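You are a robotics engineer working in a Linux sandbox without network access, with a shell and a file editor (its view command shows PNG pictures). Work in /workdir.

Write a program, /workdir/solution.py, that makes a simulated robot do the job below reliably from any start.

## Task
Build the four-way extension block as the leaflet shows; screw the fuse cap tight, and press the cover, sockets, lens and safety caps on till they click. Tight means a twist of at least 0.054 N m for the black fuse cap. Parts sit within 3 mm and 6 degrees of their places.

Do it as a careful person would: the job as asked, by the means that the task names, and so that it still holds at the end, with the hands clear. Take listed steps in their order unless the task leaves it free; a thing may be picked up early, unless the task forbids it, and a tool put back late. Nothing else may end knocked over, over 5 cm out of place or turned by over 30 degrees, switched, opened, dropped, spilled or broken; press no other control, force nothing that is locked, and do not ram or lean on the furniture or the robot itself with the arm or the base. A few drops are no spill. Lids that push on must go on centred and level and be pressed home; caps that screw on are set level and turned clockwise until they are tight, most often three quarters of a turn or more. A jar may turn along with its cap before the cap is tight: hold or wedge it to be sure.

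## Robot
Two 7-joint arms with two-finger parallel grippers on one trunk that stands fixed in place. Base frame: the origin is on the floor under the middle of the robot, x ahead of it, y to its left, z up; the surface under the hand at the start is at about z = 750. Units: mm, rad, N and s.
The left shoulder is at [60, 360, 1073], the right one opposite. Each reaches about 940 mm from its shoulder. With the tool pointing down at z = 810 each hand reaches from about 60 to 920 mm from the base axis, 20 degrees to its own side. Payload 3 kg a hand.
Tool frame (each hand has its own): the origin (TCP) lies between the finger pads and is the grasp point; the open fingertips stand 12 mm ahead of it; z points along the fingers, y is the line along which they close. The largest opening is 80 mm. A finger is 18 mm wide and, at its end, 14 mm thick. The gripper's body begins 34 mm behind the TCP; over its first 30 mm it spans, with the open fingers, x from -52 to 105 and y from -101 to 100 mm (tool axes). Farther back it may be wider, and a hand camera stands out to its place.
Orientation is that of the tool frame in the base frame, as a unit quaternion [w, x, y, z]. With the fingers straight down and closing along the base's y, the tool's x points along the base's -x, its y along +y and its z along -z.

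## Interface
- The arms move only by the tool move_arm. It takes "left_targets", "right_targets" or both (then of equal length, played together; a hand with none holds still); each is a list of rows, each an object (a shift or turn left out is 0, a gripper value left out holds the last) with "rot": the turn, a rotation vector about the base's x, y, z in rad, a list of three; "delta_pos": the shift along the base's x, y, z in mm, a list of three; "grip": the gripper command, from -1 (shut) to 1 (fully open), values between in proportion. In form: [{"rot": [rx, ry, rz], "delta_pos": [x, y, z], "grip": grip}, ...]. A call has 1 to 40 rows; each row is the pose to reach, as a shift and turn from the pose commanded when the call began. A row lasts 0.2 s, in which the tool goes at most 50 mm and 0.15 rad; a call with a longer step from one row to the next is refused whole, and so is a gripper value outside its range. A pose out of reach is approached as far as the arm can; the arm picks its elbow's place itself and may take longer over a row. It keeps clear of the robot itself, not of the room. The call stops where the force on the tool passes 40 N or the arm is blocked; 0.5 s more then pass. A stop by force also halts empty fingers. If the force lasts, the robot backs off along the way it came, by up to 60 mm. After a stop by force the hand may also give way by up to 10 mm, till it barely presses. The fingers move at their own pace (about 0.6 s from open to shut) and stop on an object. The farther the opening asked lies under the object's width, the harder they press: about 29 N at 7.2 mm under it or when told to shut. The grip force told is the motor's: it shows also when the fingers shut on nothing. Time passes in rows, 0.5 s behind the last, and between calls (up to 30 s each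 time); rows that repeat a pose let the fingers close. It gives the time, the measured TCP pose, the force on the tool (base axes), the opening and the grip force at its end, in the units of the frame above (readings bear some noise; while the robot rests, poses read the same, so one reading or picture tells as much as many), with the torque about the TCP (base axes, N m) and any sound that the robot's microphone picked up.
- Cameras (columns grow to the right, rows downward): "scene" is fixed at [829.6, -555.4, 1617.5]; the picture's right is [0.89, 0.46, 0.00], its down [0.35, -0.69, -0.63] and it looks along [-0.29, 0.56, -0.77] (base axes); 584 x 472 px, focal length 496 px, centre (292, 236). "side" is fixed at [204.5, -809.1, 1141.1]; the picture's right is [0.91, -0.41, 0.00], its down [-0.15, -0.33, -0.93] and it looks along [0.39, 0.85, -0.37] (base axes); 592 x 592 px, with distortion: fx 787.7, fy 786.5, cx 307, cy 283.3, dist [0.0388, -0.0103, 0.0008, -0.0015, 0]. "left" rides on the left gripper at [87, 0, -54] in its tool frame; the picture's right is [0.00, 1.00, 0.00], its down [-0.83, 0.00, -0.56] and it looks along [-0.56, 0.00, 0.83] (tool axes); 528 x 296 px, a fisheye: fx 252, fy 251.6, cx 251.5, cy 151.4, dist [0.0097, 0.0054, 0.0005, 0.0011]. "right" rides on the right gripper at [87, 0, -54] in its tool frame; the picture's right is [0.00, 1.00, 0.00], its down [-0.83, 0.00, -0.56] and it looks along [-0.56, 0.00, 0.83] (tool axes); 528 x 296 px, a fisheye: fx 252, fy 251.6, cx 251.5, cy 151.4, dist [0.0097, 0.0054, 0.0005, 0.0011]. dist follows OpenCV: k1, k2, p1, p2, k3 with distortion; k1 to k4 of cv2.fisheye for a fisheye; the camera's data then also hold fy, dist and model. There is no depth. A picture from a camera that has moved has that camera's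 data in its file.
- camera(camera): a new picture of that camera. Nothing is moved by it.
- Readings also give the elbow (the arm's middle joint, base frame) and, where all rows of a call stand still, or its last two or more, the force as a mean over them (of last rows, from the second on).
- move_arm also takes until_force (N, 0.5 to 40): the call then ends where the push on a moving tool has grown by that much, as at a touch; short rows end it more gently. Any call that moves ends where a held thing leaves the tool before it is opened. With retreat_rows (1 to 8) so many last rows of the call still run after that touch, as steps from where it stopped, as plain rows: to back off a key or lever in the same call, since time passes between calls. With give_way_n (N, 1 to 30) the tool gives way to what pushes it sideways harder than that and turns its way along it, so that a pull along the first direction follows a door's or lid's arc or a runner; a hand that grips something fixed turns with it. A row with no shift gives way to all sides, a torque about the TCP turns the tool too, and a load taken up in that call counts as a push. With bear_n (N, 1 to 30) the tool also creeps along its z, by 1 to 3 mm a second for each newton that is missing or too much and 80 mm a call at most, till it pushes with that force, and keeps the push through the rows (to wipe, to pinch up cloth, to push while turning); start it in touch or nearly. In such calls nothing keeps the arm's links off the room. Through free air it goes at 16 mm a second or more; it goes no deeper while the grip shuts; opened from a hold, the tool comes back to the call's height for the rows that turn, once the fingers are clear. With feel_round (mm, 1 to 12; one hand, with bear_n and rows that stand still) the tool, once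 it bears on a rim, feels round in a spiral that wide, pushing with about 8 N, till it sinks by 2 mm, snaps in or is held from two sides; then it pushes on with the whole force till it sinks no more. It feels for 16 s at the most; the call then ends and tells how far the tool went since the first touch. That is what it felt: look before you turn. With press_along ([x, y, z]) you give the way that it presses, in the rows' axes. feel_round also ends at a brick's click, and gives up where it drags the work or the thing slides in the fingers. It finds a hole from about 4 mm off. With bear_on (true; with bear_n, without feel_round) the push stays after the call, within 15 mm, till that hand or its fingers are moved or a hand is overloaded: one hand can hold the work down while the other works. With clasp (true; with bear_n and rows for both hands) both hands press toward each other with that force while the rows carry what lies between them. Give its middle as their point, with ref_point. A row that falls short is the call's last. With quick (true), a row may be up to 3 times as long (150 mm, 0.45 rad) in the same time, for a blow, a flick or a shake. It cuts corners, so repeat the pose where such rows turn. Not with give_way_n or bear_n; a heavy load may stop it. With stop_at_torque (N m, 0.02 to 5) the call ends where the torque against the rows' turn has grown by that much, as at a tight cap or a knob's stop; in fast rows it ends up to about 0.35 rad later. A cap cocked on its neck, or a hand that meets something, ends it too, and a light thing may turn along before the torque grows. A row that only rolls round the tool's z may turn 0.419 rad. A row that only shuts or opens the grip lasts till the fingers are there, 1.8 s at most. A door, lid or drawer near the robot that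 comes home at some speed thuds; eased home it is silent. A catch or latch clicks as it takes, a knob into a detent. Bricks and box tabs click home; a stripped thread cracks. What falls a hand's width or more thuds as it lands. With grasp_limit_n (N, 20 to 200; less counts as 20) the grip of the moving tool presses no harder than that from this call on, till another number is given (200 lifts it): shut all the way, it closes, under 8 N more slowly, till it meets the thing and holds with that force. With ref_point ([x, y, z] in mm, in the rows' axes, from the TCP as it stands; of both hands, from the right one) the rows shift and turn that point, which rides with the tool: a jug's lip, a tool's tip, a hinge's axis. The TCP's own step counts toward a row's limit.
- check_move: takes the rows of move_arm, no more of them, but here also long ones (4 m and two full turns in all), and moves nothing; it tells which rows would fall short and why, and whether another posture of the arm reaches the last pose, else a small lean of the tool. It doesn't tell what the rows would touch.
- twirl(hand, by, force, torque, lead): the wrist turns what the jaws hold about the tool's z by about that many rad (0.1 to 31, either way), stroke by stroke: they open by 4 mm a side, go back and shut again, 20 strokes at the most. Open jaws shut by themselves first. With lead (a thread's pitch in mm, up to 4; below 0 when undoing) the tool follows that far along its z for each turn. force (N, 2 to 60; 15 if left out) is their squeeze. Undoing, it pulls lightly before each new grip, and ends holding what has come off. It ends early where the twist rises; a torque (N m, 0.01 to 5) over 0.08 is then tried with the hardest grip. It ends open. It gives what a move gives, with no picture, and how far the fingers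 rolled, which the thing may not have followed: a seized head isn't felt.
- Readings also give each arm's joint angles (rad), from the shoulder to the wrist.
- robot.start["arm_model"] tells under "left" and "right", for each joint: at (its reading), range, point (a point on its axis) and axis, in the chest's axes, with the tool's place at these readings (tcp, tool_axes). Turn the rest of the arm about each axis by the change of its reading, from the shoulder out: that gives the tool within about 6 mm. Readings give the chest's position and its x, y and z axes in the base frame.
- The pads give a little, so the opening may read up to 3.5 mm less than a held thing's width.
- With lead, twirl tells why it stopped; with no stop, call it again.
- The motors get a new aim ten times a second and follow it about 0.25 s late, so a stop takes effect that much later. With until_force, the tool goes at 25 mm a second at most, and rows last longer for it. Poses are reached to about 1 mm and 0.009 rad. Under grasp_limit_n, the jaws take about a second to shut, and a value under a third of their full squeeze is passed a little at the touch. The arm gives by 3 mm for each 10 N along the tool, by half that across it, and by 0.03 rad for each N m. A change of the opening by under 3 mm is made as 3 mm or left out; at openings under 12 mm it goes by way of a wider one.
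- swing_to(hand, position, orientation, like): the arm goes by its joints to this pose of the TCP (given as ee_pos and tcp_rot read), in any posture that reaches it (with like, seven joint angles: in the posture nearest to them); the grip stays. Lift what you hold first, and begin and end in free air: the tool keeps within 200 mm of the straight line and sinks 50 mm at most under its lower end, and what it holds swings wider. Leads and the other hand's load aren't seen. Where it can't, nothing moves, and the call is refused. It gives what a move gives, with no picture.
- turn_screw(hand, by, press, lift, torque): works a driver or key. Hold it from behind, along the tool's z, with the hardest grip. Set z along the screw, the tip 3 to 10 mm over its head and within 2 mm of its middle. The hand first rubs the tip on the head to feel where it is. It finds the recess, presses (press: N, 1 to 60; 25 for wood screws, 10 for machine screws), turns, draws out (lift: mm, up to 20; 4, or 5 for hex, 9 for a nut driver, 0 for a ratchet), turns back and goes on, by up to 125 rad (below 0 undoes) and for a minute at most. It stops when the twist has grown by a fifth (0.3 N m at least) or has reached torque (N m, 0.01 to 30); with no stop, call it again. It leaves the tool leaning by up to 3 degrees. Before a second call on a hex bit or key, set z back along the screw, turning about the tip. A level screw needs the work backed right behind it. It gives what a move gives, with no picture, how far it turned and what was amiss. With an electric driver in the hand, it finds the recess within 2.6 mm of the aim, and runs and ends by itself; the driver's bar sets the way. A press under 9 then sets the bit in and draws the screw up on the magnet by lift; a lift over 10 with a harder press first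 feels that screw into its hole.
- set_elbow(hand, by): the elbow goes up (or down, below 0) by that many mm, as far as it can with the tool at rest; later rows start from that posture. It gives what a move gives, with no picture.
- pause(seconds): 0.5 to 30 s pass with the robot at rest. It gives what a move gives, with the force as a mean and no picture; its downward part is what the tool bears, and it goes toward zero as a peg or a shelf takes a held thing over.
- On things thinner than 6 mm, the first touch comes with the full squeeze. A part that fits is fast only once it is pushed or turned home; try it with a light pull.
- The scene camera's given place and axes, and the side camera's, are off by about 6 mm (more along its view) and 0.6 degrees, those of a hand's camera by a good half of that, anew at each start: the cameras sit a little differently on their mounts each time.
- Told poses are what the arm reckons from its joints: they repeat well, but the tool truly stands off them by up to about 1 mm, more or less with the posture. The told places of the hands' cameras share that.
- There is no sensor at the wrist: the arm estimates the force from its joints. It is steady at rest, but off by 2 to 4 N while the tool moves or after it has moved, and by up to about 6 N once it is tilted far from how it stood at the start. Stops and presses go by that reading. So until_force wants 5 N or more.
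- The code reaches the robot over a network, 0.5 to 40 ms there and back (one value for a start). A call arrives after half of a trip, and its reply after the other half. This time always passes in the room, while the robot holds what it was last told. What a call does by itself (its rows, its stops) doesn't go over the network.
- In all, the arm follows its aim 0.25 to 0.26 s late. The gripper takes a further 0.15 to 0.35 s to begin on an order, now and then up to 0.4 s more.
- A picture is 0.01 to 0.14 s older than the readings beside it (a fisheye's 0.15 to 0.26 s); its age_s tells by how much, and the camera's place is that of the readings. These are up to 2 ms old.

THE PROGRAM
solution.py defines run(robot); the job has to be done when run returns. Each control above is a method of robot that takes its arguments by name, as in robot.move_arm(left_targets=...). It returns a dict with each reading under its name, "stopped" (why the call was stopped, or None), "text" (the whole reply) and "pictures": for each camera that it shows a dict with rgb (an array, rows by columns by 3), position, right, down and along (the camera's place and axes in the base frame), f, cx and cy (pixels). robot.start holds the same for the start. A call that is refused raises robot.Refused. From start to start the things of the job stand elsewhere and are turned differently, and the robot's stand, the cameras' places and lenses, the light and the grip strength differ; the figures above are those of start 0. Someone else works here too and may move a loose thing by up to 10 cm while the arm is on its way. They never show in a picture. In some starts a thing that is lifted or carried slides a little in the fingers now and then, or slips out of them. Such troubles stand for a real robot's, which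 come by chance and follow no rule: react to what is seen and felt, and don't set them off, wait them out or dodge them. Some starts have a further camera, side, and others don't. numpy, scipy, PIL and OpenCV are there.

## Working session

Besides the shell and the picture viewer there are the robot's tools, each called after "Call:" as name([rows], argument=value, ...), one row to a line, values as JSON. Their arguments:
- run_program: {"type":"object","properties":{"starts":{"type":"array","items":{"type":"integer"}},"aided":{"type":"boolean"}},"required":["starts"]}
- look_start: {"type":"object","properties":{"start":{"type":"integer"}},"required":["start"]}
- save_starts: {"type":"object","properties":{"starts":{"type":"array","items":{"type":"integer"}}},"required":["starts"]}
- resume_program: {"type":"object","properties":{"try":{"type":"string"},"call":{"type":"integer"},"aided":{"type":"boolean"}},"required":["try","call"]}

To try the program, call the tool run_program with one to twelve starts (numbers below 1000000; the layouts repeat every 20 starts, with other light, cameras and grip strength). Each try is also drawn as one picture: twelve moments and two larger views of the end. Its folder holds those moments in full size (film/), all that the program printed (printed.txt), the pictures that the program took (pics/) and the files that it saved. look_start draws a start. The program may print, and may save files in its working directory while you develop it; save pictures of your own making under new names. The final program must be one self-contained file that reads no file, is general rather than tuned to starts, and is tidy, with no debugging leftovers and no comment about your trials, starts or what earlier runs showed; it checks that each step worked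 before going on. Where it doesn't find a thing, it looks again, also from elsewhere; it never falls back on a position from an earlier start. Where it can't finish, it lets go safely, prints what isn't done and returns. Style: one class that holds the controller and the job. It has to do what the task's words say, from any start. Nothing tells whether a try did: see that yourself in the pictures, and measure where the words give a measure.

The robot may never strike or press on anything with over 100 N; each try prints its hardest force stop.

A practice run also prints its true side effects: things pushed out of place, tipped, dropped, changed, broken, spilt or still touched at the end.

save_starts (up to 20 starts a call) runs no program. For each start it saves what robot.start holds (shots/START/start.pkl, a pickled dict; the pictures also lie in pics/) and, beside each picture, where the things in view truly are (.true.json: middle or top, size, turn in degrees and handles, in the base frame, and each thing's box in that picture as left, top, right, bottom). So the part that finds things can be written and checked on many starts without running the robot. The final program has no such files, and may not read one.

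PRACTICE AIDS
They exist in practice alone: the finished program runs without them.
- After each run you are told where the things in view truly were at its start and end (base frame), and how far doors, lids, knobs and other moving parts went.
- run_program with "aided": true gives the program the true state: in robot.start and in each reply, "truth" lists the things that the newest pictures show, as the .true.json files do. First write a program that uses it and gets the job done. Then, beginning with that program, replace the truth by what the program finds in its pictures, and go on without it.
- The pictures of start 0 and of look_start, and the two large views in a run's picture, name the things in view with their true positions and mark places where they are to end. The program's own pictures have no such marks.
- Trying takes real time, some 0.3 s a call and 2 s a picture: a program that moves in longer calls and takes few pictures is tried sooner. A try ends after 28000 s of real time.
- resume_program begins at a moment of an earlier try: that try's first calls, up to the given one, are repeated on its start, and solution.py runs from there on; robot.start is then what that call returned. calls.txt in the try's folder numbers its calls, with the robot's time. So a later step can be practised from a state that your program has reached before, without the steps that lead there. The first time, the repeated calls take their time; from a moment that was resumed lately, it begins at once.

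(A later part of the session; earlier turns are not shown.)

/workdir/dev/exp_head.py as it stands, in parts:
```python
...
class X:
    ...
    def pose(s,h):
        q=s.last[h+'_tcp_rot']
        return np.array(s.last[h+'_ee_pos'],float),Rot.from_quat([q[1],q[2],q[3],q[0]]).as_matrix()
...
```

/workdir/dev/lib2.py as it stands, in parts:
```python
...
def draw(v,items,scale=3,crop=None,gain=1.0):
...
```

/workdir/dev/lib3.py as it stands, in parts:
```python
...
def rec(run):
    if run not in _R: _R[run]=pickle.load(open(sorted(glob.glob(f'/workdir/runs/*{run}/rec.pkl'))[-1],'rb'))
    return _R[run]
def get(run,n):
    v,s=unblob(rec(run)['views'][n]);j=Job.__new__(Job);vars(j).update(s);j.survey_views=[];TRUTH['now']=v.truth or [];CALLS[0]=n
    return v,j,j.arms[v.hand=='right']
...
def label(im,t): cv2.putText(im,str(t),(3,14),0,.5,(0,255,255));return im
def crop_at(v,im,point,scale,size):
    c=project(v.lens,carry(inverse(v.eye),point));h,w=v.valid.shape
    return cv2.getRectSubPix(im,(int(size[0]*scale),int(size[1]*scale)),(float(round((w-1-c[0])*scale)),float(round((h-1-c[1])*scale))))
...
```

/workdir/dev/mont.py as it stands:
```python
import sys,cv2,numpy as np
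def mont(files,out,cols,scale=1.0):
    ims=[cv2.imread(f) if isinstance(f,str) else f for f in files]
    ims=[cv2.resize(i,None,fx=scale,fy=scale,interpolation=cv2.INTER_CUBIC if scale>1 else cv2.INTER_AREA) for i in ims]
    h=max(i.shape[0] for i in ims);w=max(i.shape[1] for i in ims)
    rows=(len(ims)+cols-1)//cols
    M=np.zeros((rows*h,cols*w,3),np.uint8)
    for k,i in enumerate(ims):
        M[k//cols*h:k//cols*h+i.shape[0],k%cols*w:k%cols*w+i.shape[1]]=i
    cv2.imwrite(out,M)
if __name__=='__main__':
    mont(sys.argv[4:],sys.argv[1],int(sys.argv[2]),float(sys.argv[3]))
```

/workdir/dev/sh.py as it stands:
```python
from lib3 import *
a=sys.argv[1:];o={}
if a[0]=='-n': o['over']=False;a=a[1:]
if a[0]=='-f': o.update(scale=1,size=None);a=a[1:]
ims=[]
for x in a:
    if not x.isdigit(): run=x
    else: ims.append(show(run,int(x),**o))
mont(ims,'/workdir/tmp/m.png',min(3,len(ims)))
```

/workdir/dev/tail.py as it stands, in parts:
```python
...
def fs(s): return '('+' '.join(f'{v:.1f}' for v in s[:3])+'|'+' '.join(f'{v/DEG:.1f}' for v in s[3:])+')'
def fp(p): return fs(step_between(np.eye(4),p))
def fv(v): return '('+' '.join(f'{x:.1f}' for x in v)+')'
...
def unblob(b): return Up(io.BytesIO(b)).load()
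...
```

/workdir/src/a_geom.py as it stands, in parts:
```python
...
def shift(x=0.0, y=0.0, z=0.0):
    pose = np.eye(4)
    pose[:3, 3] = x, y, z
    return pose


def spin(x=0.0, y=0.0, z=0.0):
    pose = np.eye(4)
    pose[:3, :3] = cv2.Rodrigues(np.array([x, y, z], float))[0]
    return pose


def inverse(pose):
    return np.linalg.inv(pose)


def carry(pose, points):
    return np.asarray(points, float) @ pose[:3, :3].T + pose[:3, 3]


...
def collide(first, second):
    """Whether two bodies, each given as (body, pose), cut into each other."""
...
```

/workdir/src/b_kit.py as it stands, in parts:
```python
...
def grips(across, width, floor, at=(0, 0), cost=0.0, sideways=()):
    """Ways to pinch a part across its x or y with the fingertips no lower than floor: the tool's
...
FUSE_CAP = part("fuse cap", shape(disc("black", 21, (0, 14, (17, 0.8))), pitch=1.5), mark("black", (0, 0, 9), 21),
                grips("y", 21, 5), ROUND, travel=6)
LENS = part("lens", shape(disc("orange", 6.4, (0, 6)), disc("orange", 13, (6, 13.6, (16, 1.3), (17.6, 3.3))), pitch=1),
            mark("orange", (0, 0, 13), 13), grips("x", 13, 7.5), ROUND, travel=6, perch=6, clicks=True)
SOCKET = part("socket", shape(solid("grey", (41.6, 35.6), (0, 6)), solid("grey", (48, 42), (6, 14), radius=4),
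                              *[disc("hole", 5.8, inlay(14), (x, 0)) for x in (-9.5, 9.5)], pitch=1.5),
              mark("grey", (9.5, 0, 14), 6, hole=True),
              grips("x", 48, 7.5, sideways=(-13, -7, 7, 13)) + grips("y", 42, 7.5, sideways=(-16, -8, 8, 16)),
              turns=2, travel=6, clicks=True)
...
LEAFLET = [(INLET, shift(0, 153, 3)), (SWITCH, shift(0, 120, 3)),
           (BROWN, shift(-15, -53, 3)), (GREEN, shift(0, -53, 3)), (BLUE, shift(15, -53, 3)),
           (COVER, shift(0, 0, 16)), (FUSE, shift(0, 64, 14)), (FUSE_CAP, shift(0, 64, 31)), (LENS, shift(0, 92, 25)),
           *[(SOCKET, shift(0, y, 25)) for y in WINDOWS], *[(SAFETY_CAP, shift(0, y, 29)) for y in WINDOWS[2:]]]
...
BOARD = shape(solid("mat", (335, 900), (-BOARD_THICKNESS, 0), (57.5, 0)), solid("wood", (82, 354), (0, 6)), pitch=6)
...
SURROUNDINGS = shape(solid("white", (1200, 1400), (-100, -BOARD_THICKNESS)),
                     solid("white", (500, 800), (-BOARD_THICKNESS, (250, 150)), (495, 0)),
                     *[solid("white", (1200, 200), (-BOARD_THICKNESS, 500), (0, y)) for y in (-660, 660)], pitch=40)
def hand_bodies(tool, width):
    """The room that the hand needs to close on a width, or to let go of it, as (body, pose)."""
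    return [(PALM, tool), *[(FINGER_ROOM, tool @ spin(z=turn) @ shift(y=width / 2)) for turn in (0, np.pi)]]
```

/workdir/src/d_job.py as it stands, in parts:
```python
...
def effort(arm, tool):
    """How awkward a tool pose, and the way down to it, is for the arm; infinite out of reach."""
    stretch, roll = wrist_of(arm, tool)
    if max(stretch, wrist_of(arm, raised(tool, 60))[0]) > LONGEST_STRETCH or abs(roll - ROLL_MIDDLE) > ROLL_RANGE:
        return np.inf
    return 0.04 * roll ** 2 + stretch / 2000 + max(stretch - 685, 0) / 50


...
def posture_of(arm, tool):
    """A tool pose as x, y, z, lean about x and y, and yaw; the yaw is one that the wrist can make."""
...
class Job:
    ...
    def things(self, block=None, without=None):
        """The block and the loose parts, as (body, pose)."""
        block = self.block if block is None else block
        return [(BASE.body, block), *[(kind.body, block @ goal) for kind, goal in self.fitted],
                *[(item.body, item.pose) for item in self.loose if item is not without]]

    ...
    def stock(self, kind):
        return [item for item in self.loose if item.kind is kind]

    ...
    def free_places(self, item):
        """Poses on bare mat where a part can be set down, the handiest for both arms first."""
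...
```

View /workdir/tmp/m.png

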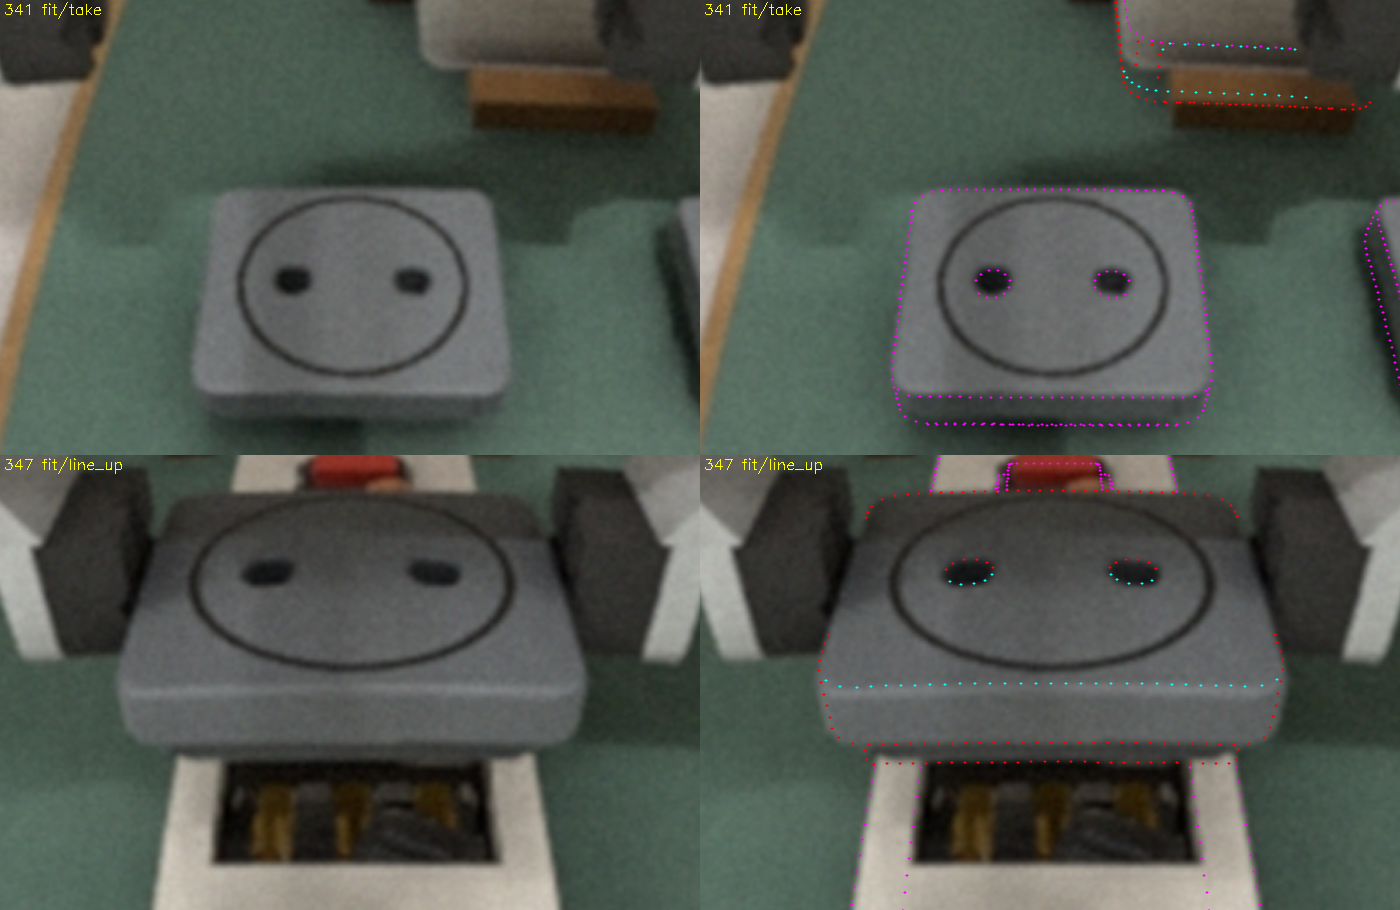

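```bash
cd /workdir/dev && export OMP_NUM_THREADS=1 && cat > t8.py <<'E'
from lib3 import *
print(sorted(rec('007_start2')['views']))
ims=[]
for n,k in ((223,FUSE_CAP),(225,FUSE_CAP),(231,FUSE_CAP),(274,LENS),(276,LENS),(282,LENS)):
    v,j,arm=get('007_start2',n)
    if arm.held: pose=v.tool@arm.held.pose
    else: pose=shift(700,-220,762.4) if k is FUSE_CAP else shift(700,-275,768.4)
    for it in ([],[(k.body,pose)]):
        im=draw(v,it,4,gain=float(v.gain[1])*(2.2 if k is FUSE_CAP else 1.2))
        ims.append(label(crop_at(v,im,carry(pose,(0,0,9)),4,(84,84)),n))
mont(ims,'/workdir/tmp/m.png',4)
E
python3 t8.py
```

```text
[3, 5, 7, 9, 12, 14, 18, 20, 22, 25, 27, 30, 32, 34, 36, 39, 41, 43, 45, 47, 49, 55, 57, 67, 69, 79, 81, 93, 95, 97, 103, 105, 115, 117, 119, 125, 127, 137, 139, 141, 147, 149, 157, 159, 161, 167, 169, 183, 185, 187, 193, 195, 202, 204, 206, 212, 214, 220, 223, 225, 231, 233, 243, 245, 255, 257, 272, 274, 276, 282, 284, 294, 296, 306, 308, 325, 327, 329, 335, 337, 339, 341, 347, 349, 359, 361, 371, 373, 390, 392, 394, 400, 402, 412, 414, 424, 426, 443, 445, 447, 453, 455, 465, 467, 477, 479, 496]
```

View /workdir/tmp/m.png

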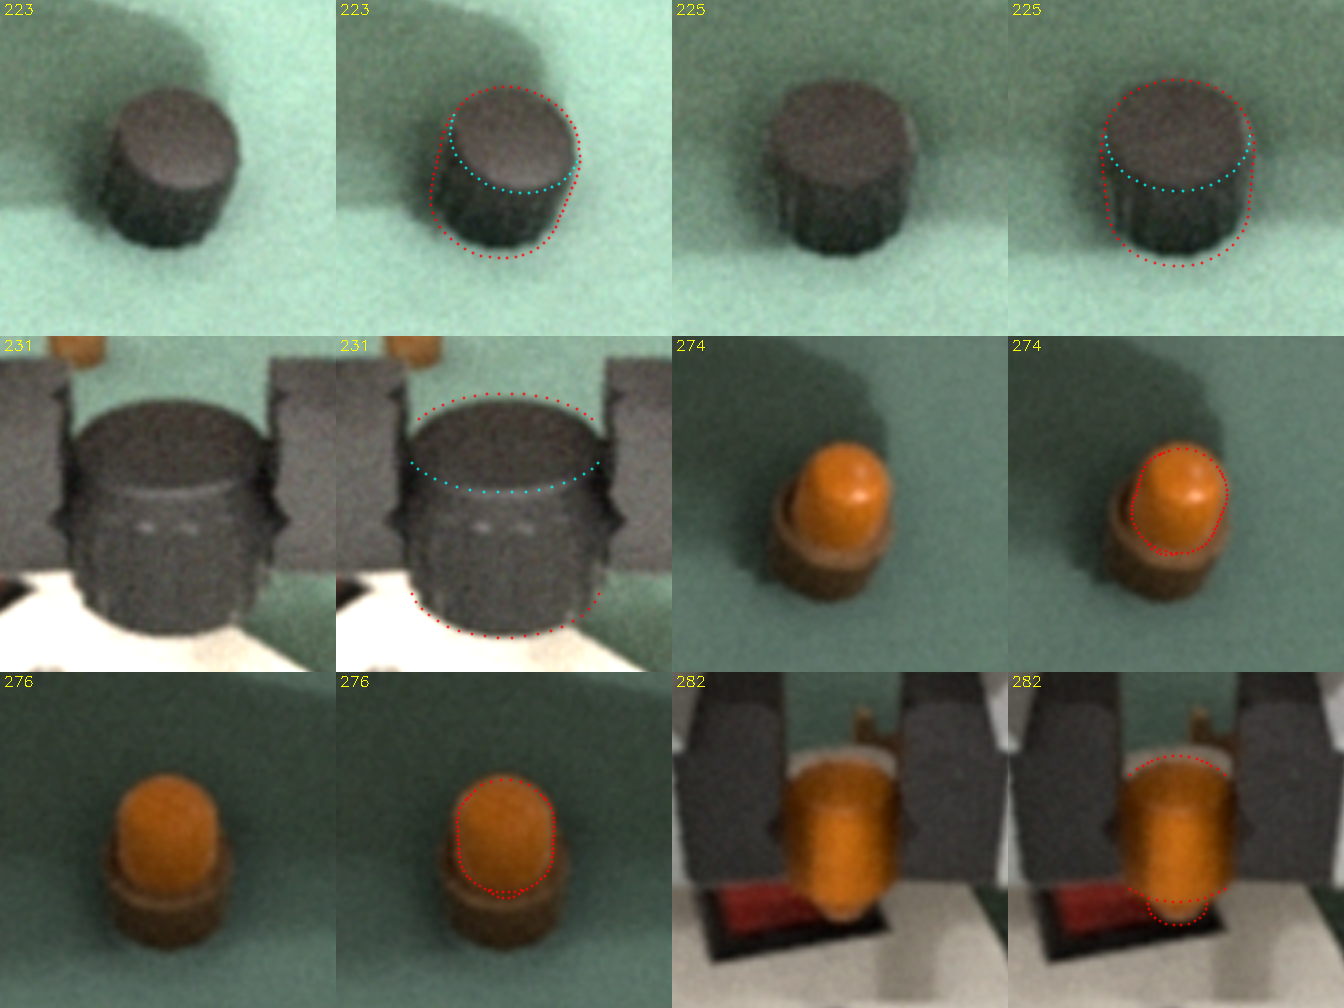

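```bash
cd /workdir/dev && export OMP_NUM_THREADS=1 && cat > t8.py <<'E'
from lib3 import *
v,j,arm=get('007_start2',496);j.survey_views=unblob(rec('007_start2')['survey'])
j.fitted.append(LEAFLET[11])
it=j.stock(SOCKET)[0];print(fp(it.pose))
P=list(j.free_places(it));print([fv((inverse(j.block)@p)[:2,3]) for p in P])
obst=[(BOARD,j.block),(SURROUNDINGS,j.block),*j.things(without=it)]
for g in SOCKET.grips[:8]:
    for n in range(2):
        tool=it.pose@spin(z=n*np.pi)@g.frame
        print(g.width,fs(posture_of(arm,tool)),effort(arm,tool),[(a,b) for a,o in enumerate(obst) for b,h in enumerate(hand_bodies(tool,g.width)) if collide(o,h)])
E
python3 t8.py; tail -5 ../runs/007_start2/log.txt; python3 sh.py -n -f 007_start2 30 32 34 36 39 41 43 45 3
```

```text
(437.9 -315.8 750.3|-0.0 -0.0 -16.8)
['(-76.0 0.0)', '(-76.0 40.0)', '(-76.0 -40.0)', '(-76.0 80.0)', '(-76.0 -80.0)', '(-76.0 120.0)', '(-76.0 -120.0)', '(-76.0 160.0)', '(-76.0 -160.0)', '(-76.0 -280.0)', '(180.0 0.0)', '(180.0 40.0)', '(180.0 -40.0)', '(-76.0 -320.0)', '(180.0 80.0)', '(180.0 -80.0)', '(180.0 120.0)', '(180.0 -120.0)', '(180.0 160.0)', '(180.0 -160.0)', '(180.0 200.0)', '(180.0 -200.0)', '(120.0 280.0)', '(180.0 240.0)', '(180.0 -240.0)', '(120.0 -320.0)', '(180.0 280.0)', '(180.0 -280.0)', '(120.0 -360.0)', '(180.0 320.0)', '(180.0 -320.0)', '(120.0 400.0)', '(120.0 -400.0)', '(180.0 360.0)', '(180.0 -360.0)', '(180.0 -400.0)']
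48 (437.9 -315.8 769.8|-0.0 -0.0 73.2) 0.20787019118691197 [(0, 2)]
48 (437.9 -315.8 769.8|-0.0 -0.0 -106.8) inf [(0, 1)]
48 (437.9 -315.8 769.8|-0.0 -0.0 -106.8) inf [(0, 1)]
48 (437.9 -315.8 769.8|-0.0 -0.0 73.2) 0.20787019118691197 [(0, 2)]
42 (437.9 -315.8 769.8|-0.0 -0.0 -16.8) 0.16073133749909524 []
42 (437.9 -315.8 769.8|-0.0 -0.0 163.2) 0.45240113289651596 []
42 (437.9 -315.8 769.8|-0.0 -0.0 163.2) 0.45240113289651596 []
42 (437.9 -315.8 769.8|-0.0 -0.0 -16.8) 0.16073133749909524 []
48 (437.9 -315.8 770.9|-6.7 2.0 73.2) 0.20497770496609305 [(0, 2)]
48 (437.9 -315.8 770.9|6.7 -2.0 -106.8) inf [(0, 1)]
48 (437.9 -315.8 770.9|6.7 -2.0 -106.8) inf [(0, 1)]
48 (437.9 -315.8 770.9|-6.7 2.0 73.2) 0.20497770496609305 [(0, 2)]
42 (437.9 -315.8 770.9|2.0 6.7 -16.8) 0.1697276499224743 []
42 (437.9 -315.8 770.9|-2.0 -6.7 163.2) 0.43367287440316854 []
42 (437.9 -315.8 770.9|-2.0 -6.7 163.2) 0.43367287440316854 []
42 (437.9 -315.8 770.9|2.0 6.7 -16.8) 0.1697276499224743 []
[496]  block q0.26 (580.8 -2.8 762.4|0.2 -0.0 0.0)
[496]  in_place True 0.24 (-1.5 -1.1 0.2|-0.7 1.0 0.2) T-err(-0.1 -1.1 -5.6) yaw -2 Ttilt 5
[496] ===== socket 12 cpu 115
[497]     ~ park/travel r t919 (359.9 -369.7 1022.9) F (-1.7 0.8 -1.4) op 0.0  
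[497] END cpu 119
```

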